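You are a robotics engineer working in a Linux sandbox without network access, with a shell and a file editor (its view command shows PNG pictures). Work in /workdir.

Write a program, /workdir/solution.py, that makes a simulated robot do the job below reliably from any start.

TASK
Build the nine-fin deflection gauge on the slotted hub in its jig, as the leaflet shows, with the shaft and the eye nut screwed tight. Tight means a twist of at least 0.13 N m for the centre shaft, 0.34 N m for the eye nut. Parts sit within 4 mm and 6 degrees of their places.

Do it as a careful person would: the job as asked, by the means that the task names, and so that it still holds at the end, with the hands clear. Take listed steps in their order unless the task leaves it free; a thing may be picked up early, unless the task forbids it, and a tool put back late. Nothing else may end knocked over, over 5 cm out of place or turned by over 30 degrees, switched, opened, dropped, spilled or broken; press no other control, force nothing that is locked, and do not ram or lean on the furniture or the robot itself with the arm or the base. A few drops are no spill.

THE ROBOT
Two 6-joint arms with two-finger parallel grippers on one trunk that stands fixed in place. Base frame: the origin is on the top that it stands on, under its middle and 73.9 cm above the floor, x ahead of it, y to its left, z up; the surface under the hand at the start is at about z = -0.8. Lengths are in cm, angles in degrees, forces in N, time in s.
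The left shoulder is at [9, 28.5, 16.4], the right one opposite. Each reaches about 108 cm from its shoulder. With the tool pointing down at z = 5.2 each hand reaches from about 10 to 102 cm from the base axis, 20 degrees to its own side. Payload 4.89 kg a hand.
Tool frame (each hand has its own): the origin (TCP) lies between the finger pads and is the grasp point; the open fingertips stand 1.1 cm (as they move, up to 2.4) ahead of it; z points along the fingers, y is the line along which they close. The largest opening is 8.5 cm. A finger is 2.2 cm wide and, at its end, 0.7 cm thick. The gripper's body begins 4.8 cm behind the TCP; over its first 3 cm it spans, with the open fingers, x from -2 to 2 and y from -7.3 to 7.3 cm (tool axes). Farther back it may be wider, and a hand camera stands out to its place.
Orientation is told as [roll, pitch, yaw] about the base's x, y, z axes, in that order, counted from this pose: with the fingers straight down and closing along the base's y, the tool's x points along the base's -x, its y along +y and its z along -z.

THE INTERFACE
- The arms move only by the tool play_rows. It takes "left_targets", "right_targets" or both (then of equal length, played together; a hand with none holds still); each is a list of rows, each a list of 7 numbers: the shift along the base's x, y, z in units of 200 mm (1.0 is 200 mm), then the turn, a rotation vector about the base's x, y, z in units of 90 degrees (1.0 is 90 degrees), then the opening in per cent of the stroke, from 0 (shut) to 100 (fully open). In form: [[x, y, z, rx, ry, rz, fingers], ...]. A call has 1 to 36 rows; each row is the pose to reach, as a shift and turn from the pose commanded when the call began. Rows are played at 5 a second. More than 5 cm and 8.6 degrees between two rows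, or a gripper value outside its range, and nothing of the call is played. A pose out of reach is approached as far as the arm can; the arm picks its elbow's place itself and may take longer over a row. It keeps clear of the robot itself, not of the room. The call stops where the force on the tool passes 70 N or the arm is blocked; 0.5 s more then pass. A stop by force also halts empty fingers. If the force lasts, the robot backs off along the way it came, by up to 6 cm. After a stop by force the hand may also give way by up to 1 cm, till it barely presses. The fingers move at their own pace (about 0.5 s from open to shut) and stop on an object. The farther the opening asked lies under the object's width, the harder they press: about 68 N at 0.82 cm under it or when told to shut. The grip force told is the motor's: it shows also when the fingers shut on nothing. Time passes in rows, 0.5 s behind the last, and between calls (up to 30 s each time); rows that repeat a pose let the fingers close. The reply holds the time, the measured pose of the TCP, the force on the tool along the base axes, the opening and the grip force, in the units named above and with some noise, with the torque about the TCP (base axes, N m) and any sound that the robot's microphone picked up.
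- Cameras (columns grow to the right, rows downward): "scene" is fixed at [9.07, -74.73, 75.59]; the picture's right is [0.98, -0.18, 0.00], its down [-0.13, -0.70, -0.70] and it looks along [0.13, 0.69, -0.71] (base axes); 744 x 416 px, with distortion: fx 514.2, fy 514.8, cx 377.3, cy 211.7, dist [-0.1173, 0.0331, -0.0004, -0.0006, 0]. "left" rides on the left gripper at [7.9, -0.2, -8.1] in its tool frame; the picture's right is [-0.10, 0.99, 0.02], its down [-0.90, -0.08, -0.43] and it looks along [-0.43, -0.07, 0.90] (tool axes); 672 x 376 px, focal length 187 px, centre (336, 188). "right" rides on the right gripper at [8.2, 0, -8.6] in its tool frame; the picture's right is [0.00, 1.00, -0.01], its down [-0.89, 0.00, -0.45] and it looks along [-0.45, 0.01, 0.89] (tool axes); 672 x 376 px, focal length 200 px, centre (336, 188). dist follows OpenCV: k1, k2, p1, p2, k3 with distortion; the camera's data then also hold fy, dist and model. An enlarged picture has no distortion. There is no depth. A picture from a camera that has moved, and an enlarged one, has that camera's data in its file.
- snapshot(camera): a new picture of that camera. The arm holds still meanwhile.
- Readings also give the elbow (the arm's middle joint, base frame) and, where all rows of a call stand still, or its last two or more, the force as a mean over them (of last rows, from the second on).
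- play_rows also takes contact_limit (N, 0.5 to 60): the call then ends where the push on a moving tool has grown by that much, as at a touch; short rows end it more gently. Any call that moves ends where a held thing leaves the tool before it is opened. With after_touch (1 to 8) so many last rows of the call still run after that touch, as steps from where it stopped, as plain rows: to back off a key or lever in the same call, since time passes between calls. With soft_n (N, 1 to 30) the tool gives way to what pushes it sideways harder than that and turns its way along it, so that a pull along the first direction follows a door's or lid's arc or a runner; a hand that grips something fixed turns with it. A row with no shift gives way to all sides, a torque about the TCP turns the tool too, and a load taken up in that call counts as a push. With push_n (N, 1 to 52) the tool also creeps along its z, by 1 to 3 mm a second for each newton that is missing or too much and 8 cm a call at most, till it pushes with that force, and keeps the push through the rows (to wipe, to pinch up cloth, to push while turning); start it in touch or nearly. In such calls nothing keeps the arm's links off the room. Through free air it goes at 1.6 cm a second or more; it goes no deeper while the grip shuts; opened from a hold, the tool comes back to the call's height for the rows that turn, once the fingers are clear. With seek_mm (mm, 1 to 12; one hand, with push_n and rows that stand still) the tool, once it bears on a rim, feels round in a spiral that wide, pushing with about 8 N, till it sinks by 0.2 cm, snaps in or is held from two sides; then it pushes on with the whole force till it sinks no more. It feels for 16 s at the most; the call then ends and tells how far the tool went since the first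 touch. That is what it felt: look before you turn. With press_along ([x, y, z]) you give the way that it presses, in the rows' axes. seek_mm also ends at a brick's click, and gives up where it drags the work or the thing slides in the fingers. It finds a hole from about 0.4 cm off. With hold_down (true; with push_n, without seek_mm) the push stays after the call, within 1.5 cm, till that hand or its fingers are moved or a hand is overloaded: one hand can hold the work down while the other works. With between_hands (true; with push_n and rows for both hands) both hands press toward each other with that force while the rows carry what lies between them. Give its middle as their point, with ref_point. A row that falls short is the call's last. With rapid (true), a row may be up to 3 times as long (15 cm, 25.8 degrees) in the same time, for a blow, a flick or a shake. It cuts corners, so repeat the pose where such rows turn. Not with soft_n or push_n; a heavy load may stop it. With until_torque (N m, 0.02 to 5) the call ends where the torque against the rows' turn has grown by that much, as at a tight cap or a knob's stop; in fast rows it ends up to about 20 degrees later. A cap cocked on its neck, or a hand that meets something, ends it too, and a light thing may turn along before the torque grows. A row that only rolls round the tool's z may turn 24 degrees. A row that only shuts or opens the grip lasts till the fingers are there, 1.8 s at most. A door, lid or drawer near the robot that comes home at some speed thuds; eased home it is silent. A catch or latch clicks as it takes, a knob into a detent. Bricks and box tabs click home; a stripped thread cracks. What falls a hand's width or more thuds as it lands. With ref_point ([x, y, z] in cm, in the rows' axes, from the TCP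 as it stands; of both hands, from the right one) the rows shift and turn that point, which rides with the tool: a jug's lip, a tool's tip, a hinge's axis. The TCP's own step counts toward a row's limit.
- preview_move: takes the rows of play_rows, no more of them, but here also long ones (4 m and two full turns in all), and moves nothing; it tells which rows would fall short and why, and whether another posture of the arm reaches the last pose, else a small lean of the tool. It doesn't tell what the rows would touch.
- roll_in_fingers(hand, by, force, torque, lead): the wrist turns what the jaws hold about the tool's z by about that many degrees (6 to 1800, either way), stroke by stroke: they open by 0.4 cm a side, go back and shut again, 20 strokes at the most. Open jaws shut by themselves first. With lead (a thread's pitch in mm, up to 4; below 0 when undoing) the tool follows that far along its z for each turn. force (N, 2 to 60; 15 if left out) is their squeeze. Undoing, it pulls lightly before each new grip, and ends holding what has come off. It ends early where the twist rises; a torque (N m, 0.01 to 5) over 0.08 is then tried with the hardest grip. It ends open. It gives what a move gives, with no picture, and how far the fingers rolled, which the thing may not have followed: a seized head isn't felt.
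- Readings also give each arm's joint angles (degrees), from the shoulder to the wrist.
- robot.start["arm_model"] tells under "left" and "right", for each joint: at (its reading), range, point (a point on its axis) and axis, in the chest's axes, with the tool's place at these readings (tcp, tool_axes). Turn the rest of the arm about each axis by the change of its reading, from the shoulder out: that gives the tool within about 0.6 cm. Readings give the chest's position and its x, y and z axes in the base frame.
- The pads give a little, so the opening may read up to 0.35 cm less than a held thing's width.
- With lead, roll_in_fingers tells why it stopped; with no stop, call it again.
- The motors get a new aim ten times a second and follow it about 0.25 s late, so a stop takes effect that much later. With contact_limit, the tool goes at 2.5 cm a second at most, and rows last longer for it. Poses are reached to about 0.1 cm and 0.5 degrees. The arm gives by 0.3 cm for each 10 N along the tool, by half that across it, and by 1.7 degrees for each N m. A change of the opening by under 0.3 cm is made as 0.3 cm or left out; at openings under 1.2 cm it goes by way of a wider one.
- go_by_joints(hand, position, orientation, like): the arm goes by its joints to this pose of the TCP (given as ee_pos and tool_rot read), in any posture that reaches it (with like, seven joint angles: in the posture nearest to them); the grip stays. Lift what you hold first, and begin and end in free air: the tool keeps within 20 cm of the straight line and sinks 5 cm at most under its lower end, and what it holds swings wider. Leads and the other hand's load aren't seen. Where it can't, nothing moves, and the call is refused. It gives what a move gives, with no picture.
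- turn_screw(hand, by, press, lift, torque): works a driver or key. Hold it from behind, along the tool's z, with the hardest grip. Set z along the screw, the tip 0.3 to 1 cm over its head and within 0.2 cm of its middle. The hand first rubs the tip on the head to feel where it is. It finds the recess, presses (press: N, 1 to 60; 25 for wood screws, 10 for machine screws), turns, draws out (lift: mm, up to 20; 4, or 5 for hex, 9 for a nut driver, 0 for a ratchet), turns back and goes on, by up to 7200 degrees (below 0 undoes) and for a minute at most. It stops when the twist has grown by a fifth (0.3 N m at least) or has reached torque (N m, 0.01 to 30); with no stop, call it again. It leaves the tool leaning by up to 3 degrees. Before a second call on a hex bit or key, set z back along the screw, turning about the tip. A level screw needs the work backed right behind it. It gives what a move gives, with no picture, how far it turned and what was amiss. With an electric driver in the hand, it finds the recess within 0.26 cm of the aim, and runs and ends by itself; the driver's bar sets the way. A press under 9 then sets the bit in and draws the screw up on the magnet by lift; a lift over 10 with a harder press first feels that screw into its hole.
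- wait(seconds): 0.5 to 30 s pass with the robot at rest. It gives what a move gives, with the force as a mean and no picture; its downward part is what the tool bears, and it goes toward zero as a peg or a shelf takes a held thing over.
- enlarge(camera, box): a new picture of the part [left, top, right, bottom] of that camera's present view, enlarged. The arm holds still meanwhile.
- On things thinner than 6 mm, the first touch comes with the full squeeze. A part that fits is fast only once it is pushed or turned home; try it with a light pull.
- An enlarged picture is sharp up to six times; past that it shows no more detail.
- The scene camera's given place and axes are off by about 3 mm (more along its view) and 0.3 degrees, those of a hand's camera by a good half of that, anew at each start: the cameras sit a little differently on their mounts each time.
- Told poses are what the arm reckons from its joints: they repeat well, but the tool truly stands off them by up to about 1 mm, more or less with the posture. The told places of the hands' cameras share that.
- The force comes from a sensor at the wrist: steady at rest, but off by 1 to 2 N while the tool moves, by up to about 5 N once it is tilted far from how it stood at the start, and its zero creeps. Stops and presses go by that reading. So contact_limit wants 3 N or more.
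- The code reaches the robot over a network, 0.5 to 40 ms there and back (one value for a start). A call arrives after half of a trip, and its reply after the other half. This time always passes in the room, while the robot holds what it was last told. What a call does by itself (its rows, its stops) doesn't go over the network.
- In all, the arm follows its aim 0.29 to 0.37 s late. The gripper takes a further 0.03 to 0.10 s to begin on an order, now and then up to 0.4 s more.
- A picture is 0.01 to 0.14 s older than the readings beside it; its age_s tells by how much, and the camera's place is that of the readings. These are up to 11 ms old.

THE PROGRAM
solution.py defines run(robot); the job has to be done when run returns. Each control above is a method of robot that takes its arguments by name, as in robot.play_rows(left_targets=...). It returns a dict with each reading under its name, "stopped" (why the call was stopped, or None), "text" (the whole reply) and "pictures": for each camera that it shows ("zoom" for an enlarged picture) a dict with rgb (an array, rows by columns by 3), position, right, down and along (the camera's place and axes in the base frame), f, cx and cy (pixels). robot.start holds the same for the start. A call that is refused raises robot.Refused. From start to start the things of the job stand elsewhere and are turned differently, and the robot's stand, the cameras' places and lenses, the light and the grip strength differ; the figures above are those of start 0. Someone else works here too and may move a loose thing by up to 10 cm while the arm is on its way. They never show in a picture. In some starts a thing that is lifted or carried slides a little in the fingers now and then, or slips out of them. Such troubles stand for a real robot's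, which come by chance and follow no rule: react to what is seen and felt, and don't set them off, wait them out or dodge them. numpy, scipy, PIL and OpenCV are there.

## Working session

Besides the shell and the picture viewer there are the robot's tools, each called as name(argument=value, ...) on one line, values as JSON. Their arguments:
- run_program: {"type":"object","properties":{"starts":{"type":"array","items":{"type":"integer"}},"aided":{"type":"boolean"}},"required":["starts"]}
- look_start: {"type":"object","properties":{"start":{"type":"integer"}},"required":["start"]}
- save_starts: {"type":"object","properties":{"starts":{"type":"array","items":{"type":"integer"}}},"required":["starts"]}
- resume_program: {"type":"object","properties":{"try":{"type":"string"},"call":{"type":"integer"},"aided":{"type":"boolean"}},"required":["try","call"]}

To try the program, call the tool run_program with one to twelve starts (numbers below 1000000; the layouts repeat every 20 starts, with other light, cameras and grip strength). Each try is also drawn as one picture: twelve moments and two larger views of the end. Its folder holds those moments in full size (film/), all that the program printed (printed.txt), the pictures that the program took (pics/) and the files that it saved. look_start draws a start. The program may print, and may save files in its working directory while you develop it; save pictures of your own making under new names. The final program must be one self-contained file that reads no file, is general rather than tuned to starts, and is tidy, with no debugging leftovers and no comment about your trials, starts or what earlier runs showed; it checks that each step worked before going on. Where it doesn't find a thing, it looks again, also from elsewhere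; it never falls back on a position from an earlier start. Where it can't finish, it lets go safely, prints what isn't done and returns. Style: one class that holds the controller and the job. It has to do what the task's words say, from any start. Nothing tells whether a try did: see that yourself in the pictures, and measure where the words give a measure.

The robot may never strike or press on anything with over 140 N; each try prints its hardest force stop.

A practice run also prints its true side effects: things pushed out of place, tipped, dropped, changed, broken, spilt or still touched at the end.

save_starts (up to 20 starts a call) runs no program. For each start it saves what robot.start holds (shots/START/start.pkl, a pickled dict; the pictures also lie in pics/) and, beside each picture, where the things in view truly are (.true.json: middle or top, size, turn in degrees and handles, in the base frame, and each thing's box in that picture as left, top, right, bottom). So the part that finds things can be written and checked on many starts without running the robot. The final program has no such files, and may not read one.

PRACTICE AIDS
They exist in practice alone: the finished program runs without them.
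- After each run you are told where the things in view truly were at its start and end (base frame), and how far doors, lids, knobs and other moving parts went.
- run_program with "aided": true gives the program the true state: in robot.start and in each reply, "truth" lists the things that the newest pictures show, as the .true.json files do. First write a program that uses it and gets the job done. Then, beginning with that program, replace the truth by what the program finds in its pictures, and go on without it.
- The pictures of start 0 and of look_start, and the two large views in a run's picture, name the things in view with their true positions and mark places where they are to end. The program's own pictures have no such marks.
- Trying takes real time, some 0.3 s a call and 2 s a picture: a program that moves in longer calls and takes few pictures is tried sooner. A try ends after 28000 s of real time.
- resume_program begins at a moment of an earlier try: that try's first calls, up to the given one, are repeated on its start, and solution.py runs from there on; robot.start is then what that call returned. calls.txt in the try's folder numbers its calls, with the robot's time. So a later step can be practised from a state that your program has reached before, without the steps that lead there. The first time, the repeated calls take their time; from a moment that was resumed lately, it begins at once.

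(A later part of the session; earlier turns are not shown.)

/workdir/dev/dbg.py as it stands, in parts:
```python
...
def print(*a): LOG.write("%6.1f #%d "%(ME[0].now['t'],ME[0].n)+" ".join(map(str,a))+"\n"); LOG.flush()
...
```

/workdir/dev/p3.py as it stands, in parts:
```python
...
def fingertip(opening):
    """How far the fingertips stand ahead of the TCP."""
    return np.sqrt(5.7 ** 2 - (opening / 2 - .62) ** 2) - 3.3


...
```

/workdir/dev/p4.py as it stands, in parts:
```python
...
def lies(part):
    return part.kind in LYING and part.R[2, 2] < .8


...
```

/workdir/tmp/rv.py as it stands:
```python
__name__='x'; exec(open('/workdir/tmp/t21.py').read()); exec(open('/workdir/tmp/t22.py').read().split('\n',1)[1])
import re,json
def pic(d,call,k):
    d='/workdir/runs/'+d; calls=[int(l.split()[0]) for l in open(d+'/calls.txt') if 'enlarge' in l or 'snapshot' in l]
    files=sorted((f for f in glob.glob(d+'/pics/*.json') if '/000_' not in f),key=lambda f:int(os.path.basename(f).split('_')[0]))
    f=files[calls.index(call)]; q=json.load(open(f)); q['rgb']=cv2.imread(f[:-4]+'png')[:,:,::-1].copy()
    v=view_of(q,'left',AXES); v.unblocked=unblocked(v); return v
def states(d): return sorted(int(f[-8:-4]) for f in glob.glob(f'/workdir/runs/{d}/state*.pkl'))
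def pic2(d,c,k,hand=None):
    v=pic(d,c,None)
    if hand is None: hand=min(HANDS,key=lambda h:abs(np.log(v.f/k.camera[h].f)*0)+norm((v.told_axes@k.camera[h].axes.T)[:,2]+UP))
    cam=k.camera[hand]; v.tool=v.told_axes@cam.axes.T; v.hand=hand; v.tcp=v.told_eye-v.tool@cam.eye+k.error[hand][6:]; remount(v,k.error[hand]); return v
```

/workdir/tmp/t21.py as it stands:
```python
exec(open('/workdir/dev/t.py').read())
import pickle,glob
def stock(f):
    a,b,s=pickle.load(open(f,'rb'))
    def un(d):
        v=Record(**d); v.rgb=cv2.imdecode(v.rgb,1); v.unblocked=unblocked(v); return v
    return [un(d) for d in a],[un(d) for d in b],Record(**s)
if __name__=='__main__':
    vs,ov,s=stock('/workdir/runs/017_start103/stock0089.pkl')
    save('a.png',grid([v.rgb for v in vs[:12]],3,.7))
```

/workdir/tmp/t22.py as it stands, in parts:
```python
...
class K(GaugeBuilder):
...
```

run_program(starts=[160,161,163,165,166,168,171,173,175,177], aided=true)

```text
start 160: the program ran to its end; ended at 1322 s after 612 calls; force stops 0; side effects: gm fin6 was dropped, not set down; gm fin7 was dropped, not set down; gm fin5 was dropped, not set down; picture: runs/026_start160/film.png
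truly, at the start (base frame, cm): gauge fin middle [28.7, -17.6, 6.9], turned 21.0 degrees; gauge fin middle [27.4, -14.0, 6.9], turned 21.0 degrees; gauge fin middle [26.0, -10.4, 6.9], turned 21.0 degrees; gauge fin middle [24.7, -6.8, 6.9], turned 21.0 degrees; gauge fin middle [23.3, -3.3, 6.9], turned 21.0 degrees; gauge fin middle [28.7, 4.7, 6.9], turned -153.0 degrees; gauge fin middle [30.4, 1.2, 6.9], turned -153.0 degrees; gauge fin middle [32.2, -2.2, 6.9], turned -153.0 degrees; gauge fin middle [33.9, -5.6, 6.9], turned -153.0 degrees; brass washer middle [43.6, 17.1, -0.5], turned 125.0 degrees; red collar middle [18.5, -30.0, -0.3], turned 41.0 degrees; centre shaft middle [25.2, 33.0, 8.5], turned 136.0 degrees; eye nut middle [12.5, -0.7, 0.2], turned 14.0 degrees; alcohol spray trigger middle [55.9, 31.4, 17.1], turned to -0.0 degrees (shut 0.0, open 20.0); alcohol spray middle [54.2, 33.8, 10.4], turned 124.0 degrees; leaflet middle [54.7, -13.3, 11.6], turned -70.0 degrees
truly, at the end (base frame, cm): gauge fin middle [21.9, 18.0, 10.5], turned 148.0 degrees; gauge fin middle [22.6, 12.6, 10.5], turned -132.0 degrees; gauge fin middle [27.1, 19.7, 10.5], turned 68.0 degrees; gauge fin middle [25.4, 11.5, 10.5], turned -92.0 degrees; gauge fin middle [28.1, 12.4, 10.5], turned -51.0 degrees; gauge fin middle [21.3, 15.1, 10.5], turned -172.0 degrees; gauge fin middle [29.6, 15.0, 10.5], turned -12.0 degrees; gauge fin middle [24.1, 19.8, 10.5], turned 110.0 degrees; gauge fin middle [29.2, 17.8, 10.5], turned 28.0 degrees; nose cap middle [25.5, 15.8, 17.9], turned 123.0 degrees; brass washer middle [25.5, 15.8, 20.1], turned 114.0 degrees; red collar middle [25.5, 15.8, 20.8], turned 70.0 degrees; centre shaft middle [25.5, 15.8, 14.3], turned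 -91.0 degrees; eye nut middle [25.5, 15.8, 24.1], turned -9.0 degrees
truly, parts that move: alcohol spray trigger turns from 0 (shut) to 20 (open) degrees: -0 at the start, -0 to -0 on the way, -0 at the end

start 161: the program ran to its end; ended at 1165 s after 577 calls; force stops 0; side effects: none; picture: runs/026_start161/film.png
truly, at the start (base frame, cm): gauge fin middle [32.1, -16.8, 7.4], turned -155.0 degrees; gauge fin middle [33.7, -20.3, 7.4], turned -155.0 degrees; gauge fin middle [35.3, -23.7, 7.4], turned -155.0 degrees; gauge fin middle [37.0, -27.2, 7.4], turned -155.0 degrees; gauge fin middle [38.6, -30.7, 7.4], turned -155.0 degrees; gauge fin middle [45.0, -11.2, 7.4], turned -164.0 degrees; gauge fin middle [46.1, -14.9, 7.4], turned -164.0 degrees; gauge fin middle [47.1, -18.6, 7.4], turned -164.0 degrees; gauge fin middle [48.1, -22.3, 7.4], turned -164.0 degrees; nose cap middle [20.5, 16.4, 1.8], turned 119.0 degrees; brass washer middle [25.4, -9.6, 0.1], turned -143.0 degrees; red collar middle [18.4, -24.5, 0.3], turned 39.0 degrees; centre shaft middle [51.0, 31.5, 8.9], turned 86.0 degrees; eye nut middle [32.7, -40.5, 0.8], turned -31.0 degrees; leaflet middle [66.3, -18.4, 12.1], turned -78.0 degrees; fin holder middle [47.8, -16.4, 1.1], turned -74.0 degrees
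truly, at the end (base frame, cm): gauge fin middle [40.5, -0.8, 10.8], turned -11.0 degrees; gauge fin middle [33.5, -3.2, 10.8], turned -131.0 degrees; gauge fin middle [37.8, 3.9, 10.8], turned 69.0 degrees; gauge fin middle [35.0, 4.0, 10.8], turned 109.0 degrees; gauge fin middle [32.7, 2.2, 10.8], turned 149.0 degrees; gauge fin middle [38.9, -3.3, 10.8], turned -51.0 degrees; gauge fin middle [36.3, -4.3, 10.8], turned -91.0 degrees; gauge fin middle [40.0, 2.1, 10.8], turned 29.0 degrees; gauge fin middle [32.1, -0.7, 10.8], turned -171.0 degrees; nose cap middle [36.3, -0.1, 18.0], turned 107.0 degrees; brass washer middle [36.3, 0.0, 20.1], turned -152.0 degrees; red collar middle [36.3, -0.1, 20.8], turned 28.0 degrees; centre shaft middle [36.3, 0.0, 14.5], turned -121.0 degrees; eye nut middle [36.3, 0.0, 24.0], turned 58.0 degrees

start 163: the program ran to its end; ended at 1472 s after 695 calls; force stops 0; side effects: gm fin5 was dropped, not set down; picture: runs/026_start163/film.png
truly, at the start (base frame, cm): gauge fin middle [55.8, 32.0, 7.7], turned 137.0 degrees; gauge fin middle [52.8, 28.9, 7.7], turned 137.0 degrees; gauge fin middle [49.9, 25.7, 7.7], turned 137.0 degrees; gauge fin middle [47.0, 22.6, 7.7], turned 137.0 degrees; gauge fin middle [44.1, 19.4, 7.7], turned 137.0 degrees; gauge fin middle [49.3, -16.2, 7.7], turned -176.0 degrees; gauge fin middle [49.6, -20.4, 7.7], turned -176.0 degrees; gauge fin middle [50.0, -24.7, 7.7], turned -176.0 degrees; gauge fin middle [50.3, -29.0, 7.7], turned -176.0 degrees; nose cap middle [30.7, 23.0, 1.8], turned 46.0 degrees; brass washer middle [52.0, -40.6, 0.0], turned -122.0 degrees; red collar middle [22.3, -37.2, 0.2], turned 75.0 degrees; centre shaft middle [35.0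, -20.3, 9.4], turned -26.0 degrees; eye nut middle [33.1, -11.4, 0.8], turned 177.0 degrees; fin holder middle [51.3, -22.5, 1.1], turned -86.0 degrees; oil can middle [67.6, 51.8, 9.8], turned -104.0 degrees
truly, at the end (base frame, cm): gauge fin middle [37.1, -6.1, 11.4], turned -138.0 degrees; gauge fin middle [36.0, -3.1, 11.4], turned -178.0 degrees; gauge fin middle [37.0, 0.0, 11.4], turned 142.0 degrees; gauge fin middle [39.7, 1.8, 11.4], turned 102.0 degrees; gauge fin middle [43.0, 1.3, 11.4], turned 62.0 degrees; gauge fin middle [45.1, -1.2, 11.4], turned 22.0 degrees; gauge fin middle [43.3, -7.0, 11.4], turned -58.0 degrees; gauge fin middle [45.2, -4.4, 11.4], turned -18.0 degrees; gauge fin middle [40.0, -7.6, 11.4], turned -98.0 degrees; nose cap middle [40.7, -2.9, 19.0], turned 27.0 degrees; brass washer middle [40.7, -2.9, 21.3], turned -61.0 degrees; red collar middle [40.7, -2.9, 22.0], turned 96.0 degrees; centre shaft middle [40.7, -2.9, 15.3], turned 6.0 degrees; eye nut middle [40.7, -2.9, 25.5], turned -144.0 degrees

start 165: the program ran to its end; ended at 1190 s after 563 calls; force stops 0; side effects: gm fin6 was dropped, not set down; picture: runs/026_start165/film.png
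truly, at the start (base frame, cm): gauge fin middle [37.5, -38.8, 7.2], turned -4.0 degrees; gauge fin middle [37.8, -35.0, 7.2], turned -4.0 degrees; gauge fin middle [38.0, -31.2, 7.2], turned -4.0 degrees; gauge fin middle [38.3, -27.4, 7.2], turned -4.0 degrees; gauge fin middle [38.6, -23.5, 7.2], turned -4.0 degrees; gauge fin middle [19.2, -33.2, 7.2], turned -153.0 degrees; gauge fin middle [21.0, -36.7, 7.2], turned -153.0 degrees; gauge fin middle [22.7, -40.1, 7.2], turned -153.0 degrees; gauge fin middle [24.4, -43.5, 7.2], turned -153.0 degrees; nose cap middle [18.9, 12.3, 1.7], turned 95.0 degrees; brass washer middle [4.0, -25.8, 0.0], turned 125.0 degrees; red collar middle [45.3, -39.5, 0.2], turned 48.0 degrees; centre shaft middle [47.9, 2.1, 8.8], turned -87.0 degrees; eye nut middle [13.3, -18.4, 0.7], turned -83.0 degrees; fin holder middle [23.0, -37.8, 1.0], turned -63.0 degrees; slotted hub middle [28.5, -7.2, 4.3], turned -87.0 degrees
truly, at the end (base frame, cm): gauge fin middle [30.6, -10.8, 10.7], turned -59.0 degrees; gauge fin middle [27.7, -2.9, 10.7], turned 100.0 degrees; gauge fin middle [25.2, -4.4, 10.7], turned 141.0 degrees; gauge fin middle [27.8, -11.3, 10.7], turned -100.0 degrees; gauge fin middle [30.5, -3.4, 10.7], turned 60.0 degrees; gauge fin middle [25.2, -9.9, 10.7], turned -140.0 degrees; gauge fin middle [24.2, -7.1, 10.7], turned -180.0 degrees; gauge fin middle [32.4, -5.6, 10.7], turned 20.0 degrees; gauge fin middle [32.5, -8.5, 10.7], turned -19.0 degrees; nose cap middle [28.5, -7.1, 17.8], turned 75.0 degrees; brass washer middle [28.5, -7.1, 19.9], turned -177.0 degrees; red collar middle [28.5, -7.1, 20.6], turned 107.0 degrees; centre shaft middle [28.5, -7.1, 14.3], turned -60.0 degrees; eye nut middle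 [28.5, -7.1, 23.8], turned -113.0 degrees

start 166: the program ran to its end; ended at 1384 s after 661 calls; force stops 0; side effects: gm fin0 was dropped, not set down; gm fin4 was dropped, not set down; picture: runs/026_start166/film.png
truly, at the start (base frame, cm): gauge fin middle [39.1, -13.4, 6.5], turned 175.0 degrees; gauge fin middle [38.8, -17.2, 6.5], turned 175.0 degrees; gauge fin middle [38.4, -21.0, 6.5], turned 175.0 degrees; gauge fin middle [38.1, -24.8, 6.5], turned 175.0 degrees; gauge fin middle [37.8, -28.5, 6.5], turned 175.0 degrees; gauge fin middle [55.2, 20.7, 6.5], turned 142.0 degrees; gauge fin middle [52.9, 17.7, 6.5], turned 142.0 degrees; gauge fin middle [50.5, 14.7, 6.5], turned 142.0 degrees; gauge fin middle [48.2, 11.7, 6.5], turned 142.0 degrees; nose cap middle [19.1, 26.1, 1.0], turned 29.0 degrees; brass washer middle [45.1, 4.0, -0.7], turned 52.0 degrees; red collar middle [18.0, -27.7, -0.5], turned 34.0 degrees; centre shaft middle [23.0, -5.2, 8.0], turned 53.0 degrees; eye nut middle [27.0, -26.4, 0.4], turned -2.0 degrees; leaflet middle [58.3, -25.4, 11.1], turned -99.0 degrees; bar code scanner middle [51.4, 41.3, 7.3], turned -17.0 degrees
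truly, at the end (base frame, cm): gauge fin middle [31.8, 8.8, 9.9], turned 128.0 degrees; gauge fin middle [37.8, 3.3, 9.9], turned -32.0 degrees; gauge fin middle [32.8, 1.6, 9.9], turned -112.0 degrees; gauge fin middle [30.7, 3.5, 9.9], turned -152.0 degrees; gauge fin middle [30.2, 6.3, 9.9], turned 169.0 degrees; gauge fin middle [35.6, 1.5, 9.9], turned -72.0 degrees; gauge fin middle [34.5, 9.7, 9.9], turned 88.0 degrees; gauge fin middle [38.4, 6.1, 9.9], turned 8.0 degrees; gauge fin middle [37.1, 8.6, 9.9], turned 48.0 degrees; nose cap middle [34.3, 5.5, 17.0], turned -1.0 degrees; brass washer middle [34.3, 5.5, 19.2], turned 103.0 degrees; red collar middle [34.3, 5.5, 19.8], turned 41.0 degrees; centre shaft middle [34.3, 5.5, 13.6], turned -104.0 degrees; eye nut middle [34.3, 5.5, 23.1], turned 64.0 degrees
truly, parts that move: alcohol spray trigger turns from 0 (shut) to 20 (open) degrees: -0 at the start, -0 to -0 on the way, -0 at the end

start 168: the program ran to its end; ended at 1350 s after 631 calls; force stops 0; side effects: gm fin3 was dropped, not set down; gm fin6 was dropped, not set down; picture: runs/026_start168/film.png
truly, at the start (base frame, cm): gauge fin middle [50.5, -21.0, 7.0], turned 19.0 degrees; gauge fin middle [49.3, -17.4, 7.0], turned 19.0 degrees; gauge fin middle [48.0, -13.7, 7.0], turned 19.0 degrees; gauge fin middle [46.8, -10.0, 7.0], turned 19.0 degrees; gauge fin middle [45.5, -6.4, 7.0], turned 19.0 degrees; gauge fin middle [22.7, -8.0, 7.0], turned -158.0 degrees; gauge fin middle [24.1, -11.6, 7.0], turned -158.0 degrees; gauge fin middle [25.6, -15.2, 7.0], turned -158.0 degrees; gauge fin middle [27.1, -18.7, 7.0], turned -158.0 degrees; nose cap middle [48.4, 21.1, 1.3], turned -161.0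 degrees; brass washer middle [34.8, -1.2, -0.5], turned 164.0 degrees; red collar middle [42.2, -23.2, -0.3], turned 176.0 degrees; centre shaft middle [21.3, 20.6, 8.7], turned -93.0 degrees; eye nut middle [43.5, 3.0, 0.2], turned 56.0 degrees; alcohol spray trigger middle [44.1, 42.8, 15.8], turned to -0.0 degrees (shut 0.0, open 20.0); alcohol spray middle [42.0, 40.7, 9.6], turned -133.0 degrees
truly, at the end (base frame, cm): gauge fin middle [33.9, 13.4, 10.6], turned 72.0 degrees; gauge fin middle [28.3, 8.4, 10.6], turned -168.0 degrees; gauge fin middle [30.9, 13.3, 10.6], turned 112.0 degrees; gauge fin middle [32.7, 5.0, 10.6], turned -88.0 degrees; gauge fin middle [28.8, 11.3, 10.6], turned 152.0 degrees; gauge fin middle [35.4, 6.2, 10.6], turned -48.0 degrees; gauge fin middle [36.8, 8.7, 10.6], turned -8.0 degrees; gauge fin middle [36.2, 11.6, 10.6], turned 32.0 degrees; gauge fin middle [29.9, 5.9, 10.6], turned -127.0 degrees; nose cap middle [32.5, 9.3, 18.0], turned -170.0 degrees; brass washer middle [32.6, 9.3, 20.3], turned 156.0 degrees; red collar middle [32.6, 9.3, 21.0], turned -153.0 degrees; centre shaft middle [32.6, 9.3, 14.4], turned 144.0 degrees; eye nut middle [32.6, 9.3, 24.3], turned 99.0 degrees
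truly, parts that move: alcohol spray trigger turns from 0 (shut) to 20 (open) degrees: -0 at the start, -0 to -0 on the way, -0 at the end

start 171: the program ran to its end; ended at 1322 s after 624 calls; force stops 0; side effects: none; picture: runs/026_start171/film.png
truly, at the start (base frame, cm): gauge fin middle [42.4, 29.8, 7.8], turned -145.0 degrees; gauge fin middle [44.8, 26.4, 7.8], turned -145.0 degrees; gauge fin middle [47.2, 23.0, 7.8], turned -145.0 degrees; gauge fin middle [49.6, 19.5, 7.8], turned -145.0 degrees; gauge fin middle [52.0, 16.1, 7.8], turned -145.0 degrees; gauge fin middle [54.4, -15.6, 7.8], turned 173.0 degrees; gauge fin middle [53.9, -19.7, 7.8], turned 173.0 degrees; gauge fin middle [53.4, -23.9, 7.8], turned 173.0 degrees; gauge fin middle [52.9, -28.0, 7.8], turned 173.0 degrees; nose cap middle [27.1, 0.4, 1.8], turned -5.0 degrees; brass washer middle [45.5, -17.0, 0.0], turned -71.0 degrees; red collar middle [26.5, -14.9, 0.2], turned -172.0 degrees; centre shaft middle [35.8, -16.9, 9.5], turned 50.0 degrees; eye nut middle [37.5, -45.0, 0.8], turned -33.0 degrees; fin holder middle [48.4, 23.8, 1.1], turned -55.0 degrees; alcohol spray trigger middle [53.5, -50.6, 17.8], turned to -0.0 degrees (shut 0.0, open 20.0)
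truly, at the end (base frame, cm): gauge fin middle [38.1, 1.9, 11.5], turned 146.0 degrees; gauge fin middle [40.6, 3.7, 11.5], turned 105.0 degrees; gauge fin middle [43.8, 3.5, 11.5], turned 66.0 degrees; gauge fin middle [46.1, 1.3, 11.5], turned 26.0 degrees; gauge fin middle [44.6, -4.4, 11.5], turned -54.0 degrees; gauge fin middle [37.3, -1.1, 11.5], turned -174.0 degrees; gauge fin middle [46.3, -1.8, 11.5], turned -14.0 degrees; gauge fin middle [41.6, -5.2, 11.5], turned -94.0 degrees; gauge fin middle [38.7, -4.0, 11.5], turned -134.0 degrees; nose cap middle [41.9, -0.6, 19.2], turned 21.0 degrees; brass washer middle [41.9, -0.6, 21.5], turned -46.0 degrees; red collar middle [41.9, -0.7, 22.2], turned 174.0 degrees; centre shaft middle [41.9, -0.7, 15.5], turned -173.0 degrees; eye nut middle [41.9, -0.7, 25.7], turned -99.0 degrees
truly, parts that move: alcohol spray trigger turns from 0 (shut) to 20 (open) degrees: -0 at the start, -0 to -0 on the way, -0 at the end

start 173: the program ran to its end; ended at 1165 s after 560 calls; force stops 0; side effects: gm fin7 was dropped, not set down; gm fin1 was dropped, not set down; gm fin5 was dropped, not set down; picture: runs/026_start173/film.png
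truly, at the start (base frame, cm): gauge fin middle [40.3, 23.3, 7.0], turned -140.0 degrees; gauge fin middle [42.8, 20.3, 7.0], turned -140.0 degrees; gauge fin middle [45.4, 17.3, 7.0], turned -140.0 degrees; gauge fin middle [47.9, 14.3, 7.0], turned -140.0 degrees; gauge fin middle [50.4, 11.3, 7.0], turned -140.0 degrees; gauge fin middle [34.9, -14.9, 7.0], turned 155.0 degrees; gauge fin middle [33.2, -18.4, 7.0], turned 155.0 degrees; gauge fin middle [31.6, -22.0, 7.0], turned 155.0 degrees; gauge fin middle [29.9, -25.5, 7.0], turned 155.0 degrees; nose cap middle [14.4, 23.7, 1.2], turned -3.0 degrees; brass washer middle [15.9, 0.6, -0.5], turned -19.0 degrees; red collar middle [39.3, 0.6, -0.3], turned -91.0 degrees; alcohol spray trigger middle [51.3, -1.3, 17.3], turned to -0.0 degrees (shut 0.0, open 20.0); alcohol spray middle [54.1, -2.3, 10.5], turned -19.0 degrees; leaflet middle [48.9, -36.2, 12.1], turned -104.0 degrees; fin holder middle [33.6, -20.8, 0.6], turned -115.0 degrees
truly, at the end (base frame, cm): gauge fin middle [24.4, 0.1, 10.5], turned -156.0 degrees; gauge fin middle [25.9, 5.5, 10.5], turned 124.0 degrees; gauge fin middle [31.4, 4.9, 10.5], turned 44.0 degrees; gauge fin middle [28.8, 6.1, 10.5], turned 84.0 degrees; gauge fin middle [24.2, 3.0, 10.5], turned 164.0 degrees; gauge fin middle [31.8, -0.7, 10.5], turned -36.0 degrees; gauge fin middle [29.4, -2.3, 10.5], turned -76.0 degrees; gauge fin middle [32.7, 2.2, 10.5], turned 4.0 degrees; gauge fin middle [26.4, -2.0, 10.5], turned -116.0 degrees; nose cap middle [28.3, 1.8, 17.9], turned 2.0 degrees; brass washer middle [28.3, 1.8, 20.1], turned -14.0 degrees; red collar middle [28.3, 1.8, 20.8], turned -48.0 degrees; centre shaft middle [28.3, 1.9, 14.3], turned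 61.0 degrees; eye nut middle [28.3, 1.9, 24.1], turned 2.0 degrees
truly, parts that move: alcohol spray trigger turns from 0 (shut) to 20 (open) degrees: -0 at the start, -0 to -0 on the way, -0 at the end

start 175: the program ran to its end; ended at 1737 s after 803 calls; force stops 0; side effects: none; picture: runs/026_start175/film.png
truly, at the start (base frame, cm): gauge fin middle [32.2, -38.7, 6.4], turned -13.0 degrees; gauge fin middle [33.1, -35.0, 6.4], turned -13.0 degrees; gauge fin middle [34.0, -31.3, 6.4], turned -13.0 degrees; gauge fin middle [34.8, -27.5, 6.4], turned -13.0 degrees; gauge fin middle [35.7, -23.8, 6.4], turned -13.0 degrees; gauge fin middle [46.9, 11.7, 6.4], turned -56.0 degrees; gauge fin middle [50.0, 13.8, 6.4], turned -56.0 degrees; gauge fin middle [53.2, 15.9, 6.4], turned -56.0 degrees; gauge fin middle [56.4, 18.0, 6.4], turned -56.0 degrees; nose cap middle [16.2, 7.4, 1.1], turned -172.0 degrees; brass washer middle [40.2, 6.8, -0.4], turned 173.0 degrees; red collar middle [14.3, -1.9, -0.3], turned 31.0 degrees; centre shaft middle [15.9, -22.1, 7.9], turned 97.0 degrees; eye nut middle [23.2, -6.6, 0.2], turned 58.0 degrees; leaflet middle [53.5, -22.7, 13.2], turned -100.0 degrees; slotted hub middle [31.1, -2.8, 3.6], turned -96.0 degrees
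truly, at the end (base frame, cm): gauge fin middle [29.9, -6.8, 9.7], turned -107.0 degrees; gauge fin middle [30.9, 1.4, 9.7], turned 92.0 degrees; gauge fin middle [26.9, -2.3, 9.7], turned 172.0 degrees; gauge fin middle [28.2, 0.2, 9.7], turned 132.0 degrees; gauge fin middle [27.5, -5.1, 9.7], turned -148.0 degrees; gauge fin middle [33.7, 0.5, 9.7], turned 52.0 degrees; gauge fin middle [32.7, -6.8, 9.7], turned -68.0 degrees; gauge fin middle [35.2, -2.0, 9.7], turned 12.0 degrees; gauge fin middle [34.8, -4.8, 9.7], turned -28.0 degrees; nose cap middle [31.1, -2.9, 16.5], turned -160.0 degrees; brass washer middle [31.1, -2.9, 18.6], turned -172.0 degrees; red collar middle [31.1, -2.9, 19.2], turned 42.0 degrees; centre shaft middle [31.1, -2.9, 13.2], turned -93.0 degrees; eye nut middle [31.1, -2.9, 22.3], turned -68.0 degrees

start 177: the program ran to its end; ended at 1650 s after 774 calls; force stops 0; side effects: gm fin5 was dropped, not set down; picture: runs/026_start177/film.png
truly, at the start (base frame, cm): gauge fin middle [50.4, 27.8, 8.3], turned 164.0 degrees; gauge fin middle [49.2, 23.7, 8.3], turned 164.0 degrees; gauge fin middle [48.0, 19.6, 8.3], turned 164.0 degrees; gauge fin middle [46.9, 15.6, 8.3], turned 164.0 degrees; gauge fin middle [45.7, 11.5, 8.3], turned 164.0 degrees; gauge fin middle [46.5, -19.2, 8.3], turned 171.0 degrees; gauge fin middle [45.8, -23.4, 8.3], turned 171.0 degrees; gauge fin middle [45.1, -27.6, 8.3], turned 171.0 degrees; gauge fin middle [44.4, -31.8, 8.3], turned 171.0 degrees; nose cap middle [63.6, -1.3, 1.4], turned -83.0 degrees; brass washer middle [22.2, -52.3, -0.7], turned -57.0 degrees; red collar middle [23.0, -27.1, -0.4], turned -82.0 degrees; centre shaft middle [36.3, -20.9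, 10.2], turned 165.0 degrees; eye nut middle [35.8, -44.2, 0.1], turned -107.0 degrees; slotted hub middle [42.0, -6.3, 4.6], turned -98.0 degrees; fin holder middle [46.9, -25.7, 0.6], turned -99.0 degrees
truly, at the end (base frame, cm): gauge fin middle [37.9, -8.7, 12.6], turned -150.0 degrees; gauge fin middle [37.3, -5.5, 12.6], turned 169.0 degrees; gauge fin middle [39.0, -2.8, 12.6], turned 130.0 degrees; gauge fin middle [42.0, -1.7, 12.6], turned 89.0 degrees; gauge fin middle [44.9, -2.8, 12.6], turned 50.0 degrees; gauge fin middle [46.5, -5.6, 12.6], turned 10.0 degrees; gauge fin middle [45.9, -8.7, 12.6], turned -30.0 degrees; gauge fin middle [43.5, -10.7, 12.6], turned -70.0 degrees; gauge fin middle [40.3, -10.7, 12.6], turned -110.0 degrees; nose cap middle [42.0, -6.3, 21.4], turned -114.0 degrees; brass washer middle [42.0, -6.4, 24.1], turned 39.0 degrees; red collar middle [42.0, -6.4, 24.9], turned -70.0 degrees; centre shaft middle [41.9, -6.4, 17.1], turned -138.0 degrees; eye nut middle [41.9, -6.4, 28.9], turned -119.0 degrees
```

```bash
cd /workdir && for d in runs/026_start*; do echo "== $d"; grep 'fin: \|cap: \|washer: \|collar: \|nut: \|shaft: \|letting\|Stopped\|Error\|left the tool' $d/log.txt | cut -c1-110; done
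```

```text
== runs/026_start160
 316.3 #135 fin: DROP fin row 3/31 at [28.91  4.78 38.89]
 380.1 #156 fin: DROP fin row 5/31 at [30.66  2.53 38.85]
 515.9 #217 fin: DROP fin row 4/27 at [32.28 -2.11 38.93]
== runs/026_start161
 474.6 #228 fin: DROP fin row 3/30 at [ 47.35 -18.55  38.99]
 726.4 #349 fin: DROP fin row 4/23 at [ 38.78 -30.58  38.91]
== runs/026_start163
 332.7 #138 fin: DROP fin row 8/29 at [ 48.1  -13.64  39.93]
 453.9 #191 fin: it isn't on its seat
 575.5 #245 fin: it isn't on its seat
1042.6 #467 nose cap: it isn't where it seemed to be
== runs/026_start165
 309.9 #136 fin: DROP fin row 1/20 at [ 38.26 -23.53  31.33]
 370.4 #158 fin: DROP fin row 0/32 at [ 38.   -27.29  27.45]
== runs/026_start166
 385.6 #173 fin: DROP fin row 6/33 at [ 39.51 -11.83  38.07]
 655.5 #295 fin: it isn't where it seemed to be
 712.5 #316 fin: it slipped out of the fingers
 735.7 #330 fin: neither hand can get at it
 776.7 #341 fin: DROP fin row 12/23 at [36.72 -5.43 38.  ]
 978.2 #441    > play_rows ['heard: thud', 'stopped in row 12 (left hand): the held thing left the tool; the c
 978.2 #441 nose cap: it slipped out of the fingers
== runs/026_start168
 434.7 #191 fin: DROP fin row 11/27 at [39.89  2.95 41.71]
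 499.8 #219 fin: the fingers met something beside it
 615.6 #265 fin: it isn't on its seat
 960.4 #423 nose cap: it isn't where it seemed to be
== runs/026_start171
 318.0 #138 fin: DROP fin row 0/31 at [ 54.5  -15.53  28.77]
 384.3 #161 fin: DROP fin row 9/37 at [51.18 13.03 40.4 ]
 475.7 #203 fin: DROP fin row 6/19 at [41.93  2.99 41.59]
== runs/026_start173
 447.2 #192 fin: DROP fin row 27/41 at [33.73 -2.66 39.05]
== runs/026_start175
 352.8 #148 fin: it isn't on its seat
 415.7 #177 fin: the fingers didn't close on it
 432.5 #183 fin: it isn't where it seemed to be
 505.1 #214 fin: the fingers didn't close on it
 633.2 #271 fin: DROP fin row 17/51 at [45.71  8.03 37.47]
 767.7 #332 fin: DROP fin row 2/27 at [ 33.75 -31.2   33.58]
 844.3 #362 fin: the fingers didn't close on it
 903.4 #381 fin: the fingers didn't close on it
1133.0 #478 fin: it isn't where it seemed to be
== runs/026_start177
 341.2 #147 fin: it isn't on its seat
 412.9 #176    > play_rows ['stopped in row 7 (right hand): the held thing left the tool; the commanded pose i
 412.9 #176 fin: it slipped out of the fingers
 537.1 #230 fin: it isn't on its seat
 647.1 #276    > play_rows ['heard: thud, thud', 'stopped in row 6 (right hand): the held thing left the tool;
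 647.1 #276 fin: it slipped out of the fingers
 731.7 #317 fin: DROP fin row 5/30 at [ 34.77 -11.43  46.36]
1313.3 #601 red collar: the fingers didn't close on it
1327.0 #606 red collar: it isn't where it seemed to be
```

```bash
cd /workdir && cat > tmp/lg.sh <<'E'
#!/bin/bash
# lg.sh DIR from to [width]
awk -v a=$2 -v b=$3 '{n=substr($2,2)+0; if ($2 ~ /^#/ && n>=a && n<=b) print}' runs/$1/log.txt | grep -v 'push on the tool\|has grown\|stock size\|   truth' | cut -c8-${4:-150} | sed 's/  */ /g'
E
chmod +x tmp/lg.sh; tmp/lg.sh 026_start175 135 260; grep -c . runs/026_start160/log.txt; grep 'truth' runs/026_start160/log.txt | cut -c1-200
```

```text
#135 shut 0.48 of 0.47 [0.0, 0.3, 0.2] 76.8
#138 > play_rows ['heard: thud']
#148 sits 0.05 fin at [28.15 0.11 11.29] tilt 0.3 yaw 134 | off [ 0.25 -5.89 11.39] tilt 90 yaw -59.0
#148 sits False [-0.08 -0.09 1.59]
#148 fin: it isn't on its seat
#149 MOUNT fin 2 cpu 44
#160 detect fin 1 -> 1 best left 1.08
#160 1.26 fin at [28. 6.1 -0.2] tilt 89.6 yaw -149 | off [ 0.1 0.1 -0.1] tilt 90 yaw -59.0
#160 plan left cost 1.18 [ -28. 35. 2. -8. -5. -121.] cam -1.0
#165 measure 0.88 fin at [27.96 6.05 -0.11] tilt 89.8 yaw -149 | off [ 0.06 0.05 -0.01] tilt 90 yaw -59.0
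#165 plan left cost 1.08 [ -28. 34. 2. -9. -6. -121.] cam -1.0
#168 measure 0.86 fin at [27.94 6.03 -0.09] tilt 90.0 yaw -149 | off [0.04 0.03 0.01] tilt 90 yaw -59.0
#174 lower short 0.04 push [-0.4 0.6 0.1]
#177 shut 3.48 of 2.01 [-0.9, 0.6, 0.9] 0.3
#177 fin: the fingers didn't close on it
#178 MOUNT fin 2 cpu 57
#178 plan right cost 1.40 [ 54. 60. 2. 4. -10. 156.] cam -1.0
#183 measure 0.14 fin at [27.8 5.79 -0.1 ] tilt 89.3 yaw -149 | off [-0.2 0.59 -0.1 ] tilt 90 yaw -73.0
#183 fin: it isn't where it seemed to be
#184 MOUNT fin 2 cpu 57
#196 detect fin 1 -> 1 best left 0.84
#196 1.32 fin at [28.01 5.27 -0.08] tilt 89.8 yaw -163 | off [ 0.01 0.07 -0.08] tilt 90 yaw -73.0
#196 plan right cost 1.58 [ 51. 58. 2. 4. -5. 147.] cam -1.0
#202 measure 0.87 fin at [28.09 5.25 -0.16] tilt 89.7 yaw -163 | off [ 0.09 0.05 -0.16] tilt 90 yaw -73.0
#202 plan right cost 1.29 [ 52. 59. 2. 7. -9. 144.] cam -1.0
#205 measure 0.84 fin at [28.02 5.23 -0.14] tilt 90.1 yaw -163 | off [ 0.02 0.03 -0.14] tilt 90 yaw -73.0
#211 lower short 0.13 push [0.3 0.1 0.7]
#214 shut 3.48 of 2.01 [0.5, 0.1, 0.4] 0.1
#214 fin: the fingers didn't close on it
#215 MOUNT fin 2 cpu 69
#215 plan left cost 0.33 [-21. 49. 12. 0. 0. 145.] cam 1.0
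#219 measure 0.65 fin at [46.94 11.68 6.44] tilt 0.0 yaw -57 | off [ 0.04 -0.02 0.04] tilt 0 yaw -56.0
#219 plan left cost 0.26 [-21. 49. 12. 0. 0. 145.] cam 1.0
#222 measure 0.70 fin at [46.94 11.68 6.44] tilt 0.0 yaw -57 | off [ 0.04 -0.02 0.04] tilt 0 yaw -56.0
#225 shut 0.48 of 0.47 [-0.2, 1.0, 1.1] 76.2
#229 realign 0.80 hub at [31.14 -2.83 4.99] tilt 0.0 yaw 15 | off [ 0.04 -0.03 1.39] tilt 0 yaw -95.0
#229 moved [-0.06 0.02 0. ] q [-41. 48. 20. 0. -0. -85.] held fin at [33.57 0.61 14.9 ] tilt 0.1 yaw 54 | off [ 0.07 0.11 -0. ] t
#234 lower short 0.02 push [-0.7 0.7 0.6]
#239 sits 0.57 fin at [33.61 0.56 9.46] tilt 0.1 yaw 55 | off [ 0.11 0.06 -0.24] tilt 0 yaw 55.0
#239 sits True [ 0.06 -0.08 -0.24]
#239 MOUNT fin 3 cpu 71
#239 plan right cost 0.45 [ 2. 29. 12. 0. 0. -16.] cam -1.0
#242 measure 0.64 fin at [ 34.93 -27.53 6.18] tilt 0.0 yaw -14 | off [ 0.13 0.07 -0.22] tilt 0 yaw -13.0
#242 plan right cost 0.41 [ 2. 29. 11. 0. 0. -16.] cam -1.0
#244 measure 0.56 fin at [ 34.93 -27.58 6.35] tilt 0.0 yaw -14 | off [ 0.13 0.02 -0.05] tilt 0 yaw -13.0
#247 shut 0.48 of 0.47 [0.1, -1.0, 1.4] 76.7
#250 realign 0.76 hub at [31.17 -2.85 4.99] tilt 0.0 yaw 15 | off [0.07 0.05 1.39] tilt 0 yaw -95.0
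#250 moved [ 0.04 -0.01 0. ] q [46. 46. 20. 0. 0. 89.] held fin at [28.1 0.22 14.77] tilt 0.4 yaw 135 | off [ 0.1 0.02 -0.13] tilt 0
#255 lower short -0.00 push [0.5 0.8 1.6]
#259 sits 0.63 fin at [28.22 0.06 9.28] tilt 0.1 yaw 135 | off [ 0.12 -0.04 -0.42] tilt 0 yaw 135.0
#259 sits True [ 0.02 -0.09 -0.42]
#259 MOUNT fin 4 cpu 72
#259 plan left cost 0.34 [-18. 50. 12. 0. 0. 141.] cam 1.0
252
 341.9 #147    truth []
 405.9 #169    truth [('gauge fin', [22.4, 0.5, 1.8], 102)]
 540.2 #229    truth [('gauge fin', [29.6, 15.0, 10.5], 180)]
```

```bash
cd /workdir && tmp/lg.sh 026_start175 332 384 | grep -v MOUNT; tmp/lg.sh 026_start175 470 580 | grep 'lower\|shut\|fin:\|plan\|sight' | head -40; cat > tmp/t49.py <<'E'
__name__='x'; exec(open('/workdir/tmp/rv.py').read())
k=K(sys.argv[1],int(sys.argv[2])); print(k.bench,k.size)
for w in k.tried_grasps:
    if lies(w.part):
        tip=w.p+fingertip(w.width)*w.R[:,2]; print(w.hand,'w %.2f'%w.width,'tip local',(tip-w.part.p)@w.part.R,'back',w.back@w.part.R,w.back,'tip z %.2f'%tip[2],'R z',w.part.R[2])
E
python tmp/t49.py 026_start175 $(ls runs/026_start175/state* | tail -3 | head -1 | grep -o '[0-9]*.pkl' | cut -c1-4)
```

```text
#332 fin: DROP fin row 2/27 at [ 33.75 -31.2 33.58]
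#345 detect fin 1 -> 1 best left 0.72
#345 1.22 fin at [ 37.37 -37.18 0.68] tilt 79.4 yaw 101 | off [ 0.07 -0.08 -0.12] tilt 101 yaw 14.0
#345 plan right cost 2.78 [-26. 37. 2. 19. -1. 128.] cam -1.0
#350 measure 0.85 fin at [ 37.4 -37.21 0.62] tilt 79.0 yaw 101 | off [ 0.1 -0.11 -0.18] tilt 101 yaw 14.0
#350 plan right cost 2.80 [-25. 38. 2. 21. -2. 128.] cam -1.0
#352 slowly 14
#353 measure 0.86 fin at [ 37.4 -37.2 0.64] tilt 79.4 yaw 101 | off [ 0.1 -0.1 -0.16] tilt 101 yaw 14.0
#359 lower short 0.22 push [0.5 0.9 0.4]
#362 shut 3.48 of 2.01 [-0.1, -1.1, -0.1] 0.1
#362 fin: the fingers didn't close on it
#363 plan right cost 3.44 [-25. 38. 2. 21. -2. -53.] cam 1.0
#364 slowly 9
#369 measure 0.86 fin at [ 37.38 -37.24 0.63] tilt 77.7 yaw 99 | off [ 0.08 -0.04 -0.17] tilt 102 yaw 13.0
#369 plan right cost 2.96 [-27. 38. 2. 20. -0. -52.] cam 1.0
#371 slowly 15
#372 measure 0.80 fin at [ 37.37 -37.24 0.69] tilt 77.0 yaw 100 | off [ 0.07 -0.04 -0.11] tilt 102 yaw 13.0
#378 lower short 0.16 push [-0.4 -0.1 0.6]
#381 shut 3.48 of 2.01 [0.5, -1.3, -0.6] 0.1
#381 fin: the fingers didn't close on it
#382 plan left cost 0.35 [-14. 52. 12. 0. 0. 139.] cam 1.0
#383 slowly 8
#473 plan left cost 1.91 [-28. 36. 2. -8. -8. 46.] cam 1.0
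#478 fin: it isn't where it seemed to be
#490 plan left cost 3.26 [ -22. 50. 2. 30. -21. -160.] cam -0.8
#495 plan left cost 3.16 [-20. 49. 2. 29. -23. 16.] cam 0.8
#503 lower short 0.04 push [0.1 0.3 0.3]
#505 shut 2.00 of 2.01 [1.4, 2.0, 1.3] 79.7
#510 sight 0.76 fin at [26.65 5.23 27.36] tilt 64.7 yaw -115 | off [0.05 0.03 0.06] tilt 115 yaw -25.0
#513 sight 0.77 fin at [26.65 5.24 27.37] tilt 64.8 yaw -115 | off [0.05 0.04 0.07] tilt 115 yaw -25.0
#516 shut 0.48 of 0.47 [1.3, 0.4, -0.6] 76.6
#526 lower short -0.05 push [-0.5 -0.8 0.9]
#531 plan right cost 4.04 [ 11. 37. 5. 15. -22. -88.] cam 0.8
#536 plan right cost 4.04 [ 12. 37. 5. 16. -22. -89.] cam 0.8
#545 lower short -0.40 push [0.8 0.6 0.6]
#547 shut 2.00 of 2.01 [0.6, -0.3, 0.7] 79.8
#553 sight 0.37 fin at [21.48 6.75 27.39] tilt 63.9 yaw 65 | off [-0.02 -0.15 -0.01] tilt 64 yaw 154.0
#555 sight 0.59 fin at [21.52 6.83 27.39] tilt 63.9 yaw 65 | off [ 0.02 -0.07 -0.01] tilt 64 yaw 154.0
#558 shut 0.48 of 0.47 [-0.9, 0.4, 1.8] 76.8
#568 lower short -0.10 push [-0.3 -0.7 0.8]
#572 plan left cost 0.09 [-52. 33. 4. 0. 0. 2.] cam -0.6
#574 plan left cost 0.09 [-52. 33. 4. 0. 0. 2.] cam -0.6
#579 shut 2.84 of 2.86 [-0.8, -0.4, 0.8] 79.2
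-0.6536491378371618 [0.892 0.892 0.898]
left w 2.01 tip local [0.999 0.019 0.629] back [ 0.  1. -0.] [-0.089  0.156  0.984] tip z -0.35 R z [0.18  0.984 0.004]
right w 2.01 tip local [0.999 0.124 0.629] back [-0.  1. -0.] [-0.053  0.189  0.981] tip z -0.32 R z [0.196 0.981 0.005]
left w 4.59 tip local [2.297 0.3   4.491] back [-0. -1. -0.] [-0.032  0.037  0.999] tip z -0.43 R z [-0.    -0.999 -0.049]
right w 2.01 tip local [ 0.999 -0.143  0.629] back [-0. -1.  0.] [ 0.338 -0.121  0.933] tip z 0.04 R z [-0.304 -0.933  0.191]
right w 2.01 tip local [ 0.999 -0.269  0.629] back [-0. -1.  0.] [ 0.314 -0.154  0.937] tip z 0.02 R z [-0.278 -0.937  0.213]
left w 2.01 tip local [0.999 0.618 1.202] back [ 0.  1. -0.] [-0.017  0.188  0.982] tip z 0.28 R z [0.189 0.982 0.002]
right w 2.01 tip local [0.999 0.331 1.202] back [-0.  1. -0.] [ 0.315 -0.156  0.936] tip z 2.46 R z [-0.278  0.936 -0.214]
```

```bash
cd /workdir && tmp/lg.sh 026_start166 173 190 | grep -v MOUNT; echo ...; tmp/lg.sh 026_start166 288 385 | grep -v 'MOUNT\|moved\|realign'; echo; tmp/lg.sh 026_start168 191 245 | grep -v 'MOUNT\|moved\|realign'
```

```text
#173 > play_rows ['heard: thud']
#173 fin: DROP fin row 6/33 at [ 39.51 -11.83 38.07]
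#185 detect fin 1 -> 1 best left 0.90
#185 1.31 fin at [ 32.18 -18.97 0.48] tilt 87.2 yaw -113 | off [0.08 0.03 0.08] tilt 88 yaw 156.0
#185 plan left cost 0.28 [-13. 51. 12. 0. 0. -25.] cam 1.0
#188 measure 0.63 fin at [52.91 17.72 6.32] tilt 0.0 yaw 142 | off [ 0.01 0.02 -0.18] tilt 0 yaw 142.0
#188 plan left cost 0.20 [-13. 51. 12. 0. 0. -25.] cam 1.0
#190 measure 0.72 fin at [52.9 17.67 6.47] tilt 0.0 yaw 142 | off [ 0. -0.03 -0.03] tilt 0 yaw 142.0
...
#290 sits 0.64 fin at [35.93 1.51 9.78] tilt 0.1 yaw -70 | off [ 0.13 0.01 -0.12] tilt 0 yaw -70.0
#290 sits True [ 0.07 -0. -0.17]
#290 plan right cost 0.19 [ 13. 36. 12. 0. 0. -18.] cam 1.0
#293 measure 0.35 fin at [ 38.12 -21.83 6.47] tilt 1.6 yaw 174 | off [-0.18 0.17 -0.03] tilt 3 yaw 173.0
#293 plan right cost 0.88 [ 11. 35. 12. -1. 1. -17.] cam 1.0
#295 measure 0.30 fin at [ 38.12 -21.86 6.62] tilt 2.0 yaw 174 | off [-0.18 0.14 0.12] tilt 3 yaw 173.0
#295 fin: it isn't where it seemed to be
#308 detect fin 1 -> 1 best left 1.04
#308 1.06 fin at [ 37.43 -30.08 6.53] tilt 0.0 yaw 169 | off [ 0.03 -0.38 0.03] tilt 4 yaw 173.0
#308 plan right cost 0.07 [ 7. 34. 12. 0. 0. -11.] cam 1.0
#310 measure 0.65 fin at [ 37.9 -25.52 6.36] tilt 0.0 yaw 173 | off [-0. -0.02 -0.14] tilt 0 yaw 173.0
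#310 plan right cost 0.68 [ 7. 30. 12. -10. -2. -14.] cam 1.0
#312 measure 0.71 fin at [ 37.92 -25.49 6.47] tilt 0.0 yaw 173 | off [ 0.02 0.01 -0.03] tilt 0 yaw 173.0
#315 shut 0.48 of 0.47 [0.5, 1.5, -0.1] 82.7
#316 fin: it slipped out of the fingers
#330 detect fin 1 -> 1 best left 0.98
#330 1.21 fin at [ 37.82 -26.34 6.47] tilt 0.0 yaw 170 | off [ 0.02 -0.44 -0.03] tilt 4 yaw 173.0
#330 fin: neither hand can get at it
#331 plan right cost 0.04 [-3. 31. 12. 0. 0. -8.] cam 1.0
#333 measure 0.41 fin at [ 37.39 -30.01 6.49] tilt 1.6 yaw 170 | off [-0.01 -0.31 -0.01] tilt 4 yaw 173.0
#333 plan right cost 0.04 [-4. 31. 12. 1. 1. -6.] cam 1.0
#335 measure 0.69 fin at [ 37.41 -29.8 6.48] tilt 3.6 yaw 172 | off [ 0.01 -0.1 -0.02] tilt 4 yaw 173.0
#338 shut 0.48 of 0.47 [0.5, 1.8, -0.3] 83.1
#341 > play_rows ['heard: thud']
#341 fin: DROP fin row 12/23 at [36.72 -5.43 38. ]
#353 detect fin 2 -> 2 best left 0.73
#353 1.34 fin at [32.39 -7.02 -0.59] tilt 89.9 yaw -38 | off [ 0.09 -0.02 0.11] tilt 90 yaw -128.0
#353 1.27 fin at [ 38.3 -22.39 6.63] tilt 0.0 yaw 173 | off [-0. -0.19 0.13] tilt 4 yaw 173.0
#353 plan right cost 0.56 [ 33. 42. 1. 1. -0. 110.] cam 1.0
#357 measure 0.89 fin at [32.35 -6.99 -0.72] tilt 89.7 yaw -38 | off [ 0.05 0.01 -0.02] tilt 90 yaw -128.0
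#357 plan right cost 0.57 [ 33. 42. 1. 0. -0. 109.] cam 1.0
#359 measure 0.89 fin at [32.35 -7. -0.72] tilt 89.8 yaw -38 | off [ 0.05 -0. -0.02] tilt 90 yaw -128.0
#365 lower short -0.05 push [ 0.5 -0.1 0.5]
#367 shut 4.56 of 4.57 [1.1, -0.4, -0.2] 85.6
#370 meeting [ 51.67 27.87 24.09 -54.23 10.88 7.65]
#372 sight 0.63 fin at [22.28 8.64 24.58] tilt 35.2 yaw 155 | off [-0.02 -0.06 -0.02] tilt 35 yaw 155.0
#374 sight 0.71 fin at [22.28 8.67 24.58] tilt 35.0 yaw 154 | off [-0.12 -0.03 -0.02] tilt 35 yaw 154.0
#377 shut 0.48 of 0.47 [0.2, -1.1, -0.3] 82.9

#191 > play_rows ['heard: thud']
#191 fin: DROP fin row 11/27 at [39.89 2.95 41.71]
#204 detect fin 1 -> 1 best left 0.88
#204 1.28 fin at [48.46 2.74 -0.56] tilt 89.8 yaw 106 | off [-0.04 0.04 -0.06] tilt 90 yaw -164.0
#204 plan left cost 1.62 [-24. 51. 2. -2. 2. -50.] cam 1.0
#208 measure 0.84 fin at [48.46 2.79 -0.52] tilt 90.2 yaw 106 | off [-0.04 0.09 -0.02] tilt 90 yaw -164.0
#208 plan left cost 1.70 [-24. 51. 2. -1. 0. -50.] cam 1.0
#210 slowly 4
#212 measure 0.83 fin at [48.49 2.68 -0.55] tilt 89.2 yaw 106 | off [-0.01 -0.02 -0.05] tilt 90 yaw -164.0
#218 lower short 0.45 push [-0.1 0.3 0.3]
#219 fin: the fingers met something beside it
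#220 plan right cost 2.04 [ 39. 64. 2. -1. 1. -113.] cam 1.0
#221 slowly 5
#226 measure 0.89 fin at [48.47 2.76 -0.56] tilt 89.9 yaw 106 | off [-0.03 0.06 -0.06] tilt 90 yaw -164.0
#226 plan right cost 1.99 [ 39. 65. 2. 1. 0. -113.] cam 1.0
#229 slowly 6
#230 measure 0.86 fin at [48.48 2.74 -0.46] tilt 89.8 yaw 106 | off [-0.02 0.04 0.04] tilt 90 yaw -164.0
#236 lower short -0.06 push [-0.3 -0.1 0.2]
#238 shut 2.04 of 2.04 [0.3, 0.0, 1.4] 70.1
#241 meeting [ 6.77 30.24 23. 14.77 37.74 113.5 ]
#242 slowly 4
#245 sight 0.46 fin at [26.47 -4.91 25.47] tilt 50.7 yaw 115 | off [ 0.07 -0.11 0.07] tilt 130 yaw 26.0
```

```bash
cd /workdir && tmp/lg.sh 026_start173 190 420 | grep 'thud\|detect\|^#[0-9]* [01]\.\|sits [TF]\|lower\|fin:' | cut -c1-100; echo; tmp/lg.sh 026_start163 168 262 | grep -v 'MOUNT\|moved\|realign\|plan\|measure'
```

```text
#192 > play_rows ['heard: thud, thud']
#192 fin: DROP fin row 27/41 at [33.73 -2.66 39.05]
#204 detect fin 1 -> 1 best left 0.82
#204 1.24 fin at [42.51 -3.62 0.02] tilt 86.5 yaw 141 | off [-0.09 -0.02 0.02] tilt 94 yaw -130.0
#218 lower short -0.06 push [0.5 1.1 0.2]
#241 lower short -0.06 push [-0.1 0.2 0.8]
#246 sits True [ 0.02 0.06 -0.15]
#262 lower short -0.10 push [-0.7 0.2 0.9]
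#267 sits True [-0.08 -0.07 -0.02]
#277 > play_rows ['heard: thud']
#282 sits True [-0.24 -0.21 -0.04]
#298 lower short -0.06 push [0. 0.2 0.8]
#302 sits True [-0.08 -0.06 -0.37]
#318 lower short -0.02 push [ 0.2 -0.4 1.2]
#322 sits True [-0.01 -0.02 -0.02]
#338 lower short -0.21 push [-0.6 -1.3 6.6]
#342 sits True [-0.15 -0.02 -0.38]
#359 lower short 0.01 push [ 0.3 -0.5 -0.4]
#364 sits True [ 0.04 0.06 -0.09]
#374 lower short -0.08 push [ 0.8 -0.1 0.3]
#384 lower short -0.06 push [-0.1 0.6 0.4]
#388 sits True [-0.08 -0.06 -0.18]
#398 lower short -0.09 push [-0.5 0.8 0.7]
#408 lower short -0.02 push [ 0.3 -0.1 0.7]
#412 sits True [-0.09 0.09 -0.28]

#168 meeting [-10.58 36.39 27.46 30.12 35.05 135.21]
#170 sight 0.56 fin at [ 35.9 -17.67 27.03] tilt 65.2 yaw 116 | off [ 0. -0.07 0.03] tilt 65 yaw 25.0
#173 sight 0.61 fin at [ 35.88 -17.6 27. ] tilt 65.2 yaw 116 | off [-0.02 -0. 0. ] tilt 65 yaw 25.0
#176 shut 0.51 of 0.53 [-1.2, 1.6, -2.7] 76.4
#181 > play_rows ['heard: thud, thud']
#191 sits 0.09 fin at [44.85 -1. 13.14] tilt 0.2 yaw 24 | off [-11.15 -6.8 13.04] tilt 90 yaw -97.0
#191 sits False [-0.18 0.01 1.75]
#191 fin: it isn't on its seat
#205 detect fin 1 -> 1 best left 0.94
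#205 1.28 fin at [55.93 5.8 0.17] tilt 88.3 yaw -7 | off [-0.07 0. 0.07] tilt 90 yaw -97.0
#219 lower short -0.16 push [-0.5 0.3 0.8]
#221 shut 5.17 of 5.18 [-0.2, 0.1, -0.5] 78.4
#224 meeting [-40.14 32.29 25.31 -52.35 -20.14 -14.85]
#226 sight 0.76 fin at [30.93 -8.4 24.08] tilt 34.8 yaw -154 | off [-0.07 0. -0.12] tilt 35 yaw -154.0
#228 sight 0.76 fin at [30.99 -8.43 24.06] tilt 34.1 yaw -155 | off [-0.01 -0.03 -0.14] tilt 35 yaw -154.0
#231 shut 0.54 of 0.53 [2.0, -0.2, 4.7] 77.0
#236 > play_rows ['heard: thud, thud']
#245 sits 0.07 fin at [43.2 -6.9 13.39] tilt 0.3 yaw -56 | off [ 2. 9.4 12.69] tilt 90 yaw 59.0
#245 sits False [-0.15 -0.01 2.01]
#245 fin: it isn't on its seat
#257 detect fin 1 -> 1 best left 0.72
#257 1.30 fin at [ 41.09 -16.17 0.91] tilt 88.5 yaw -30 | off [-0.11 0.13 0.21] tilt 90 yaw 59.0
```

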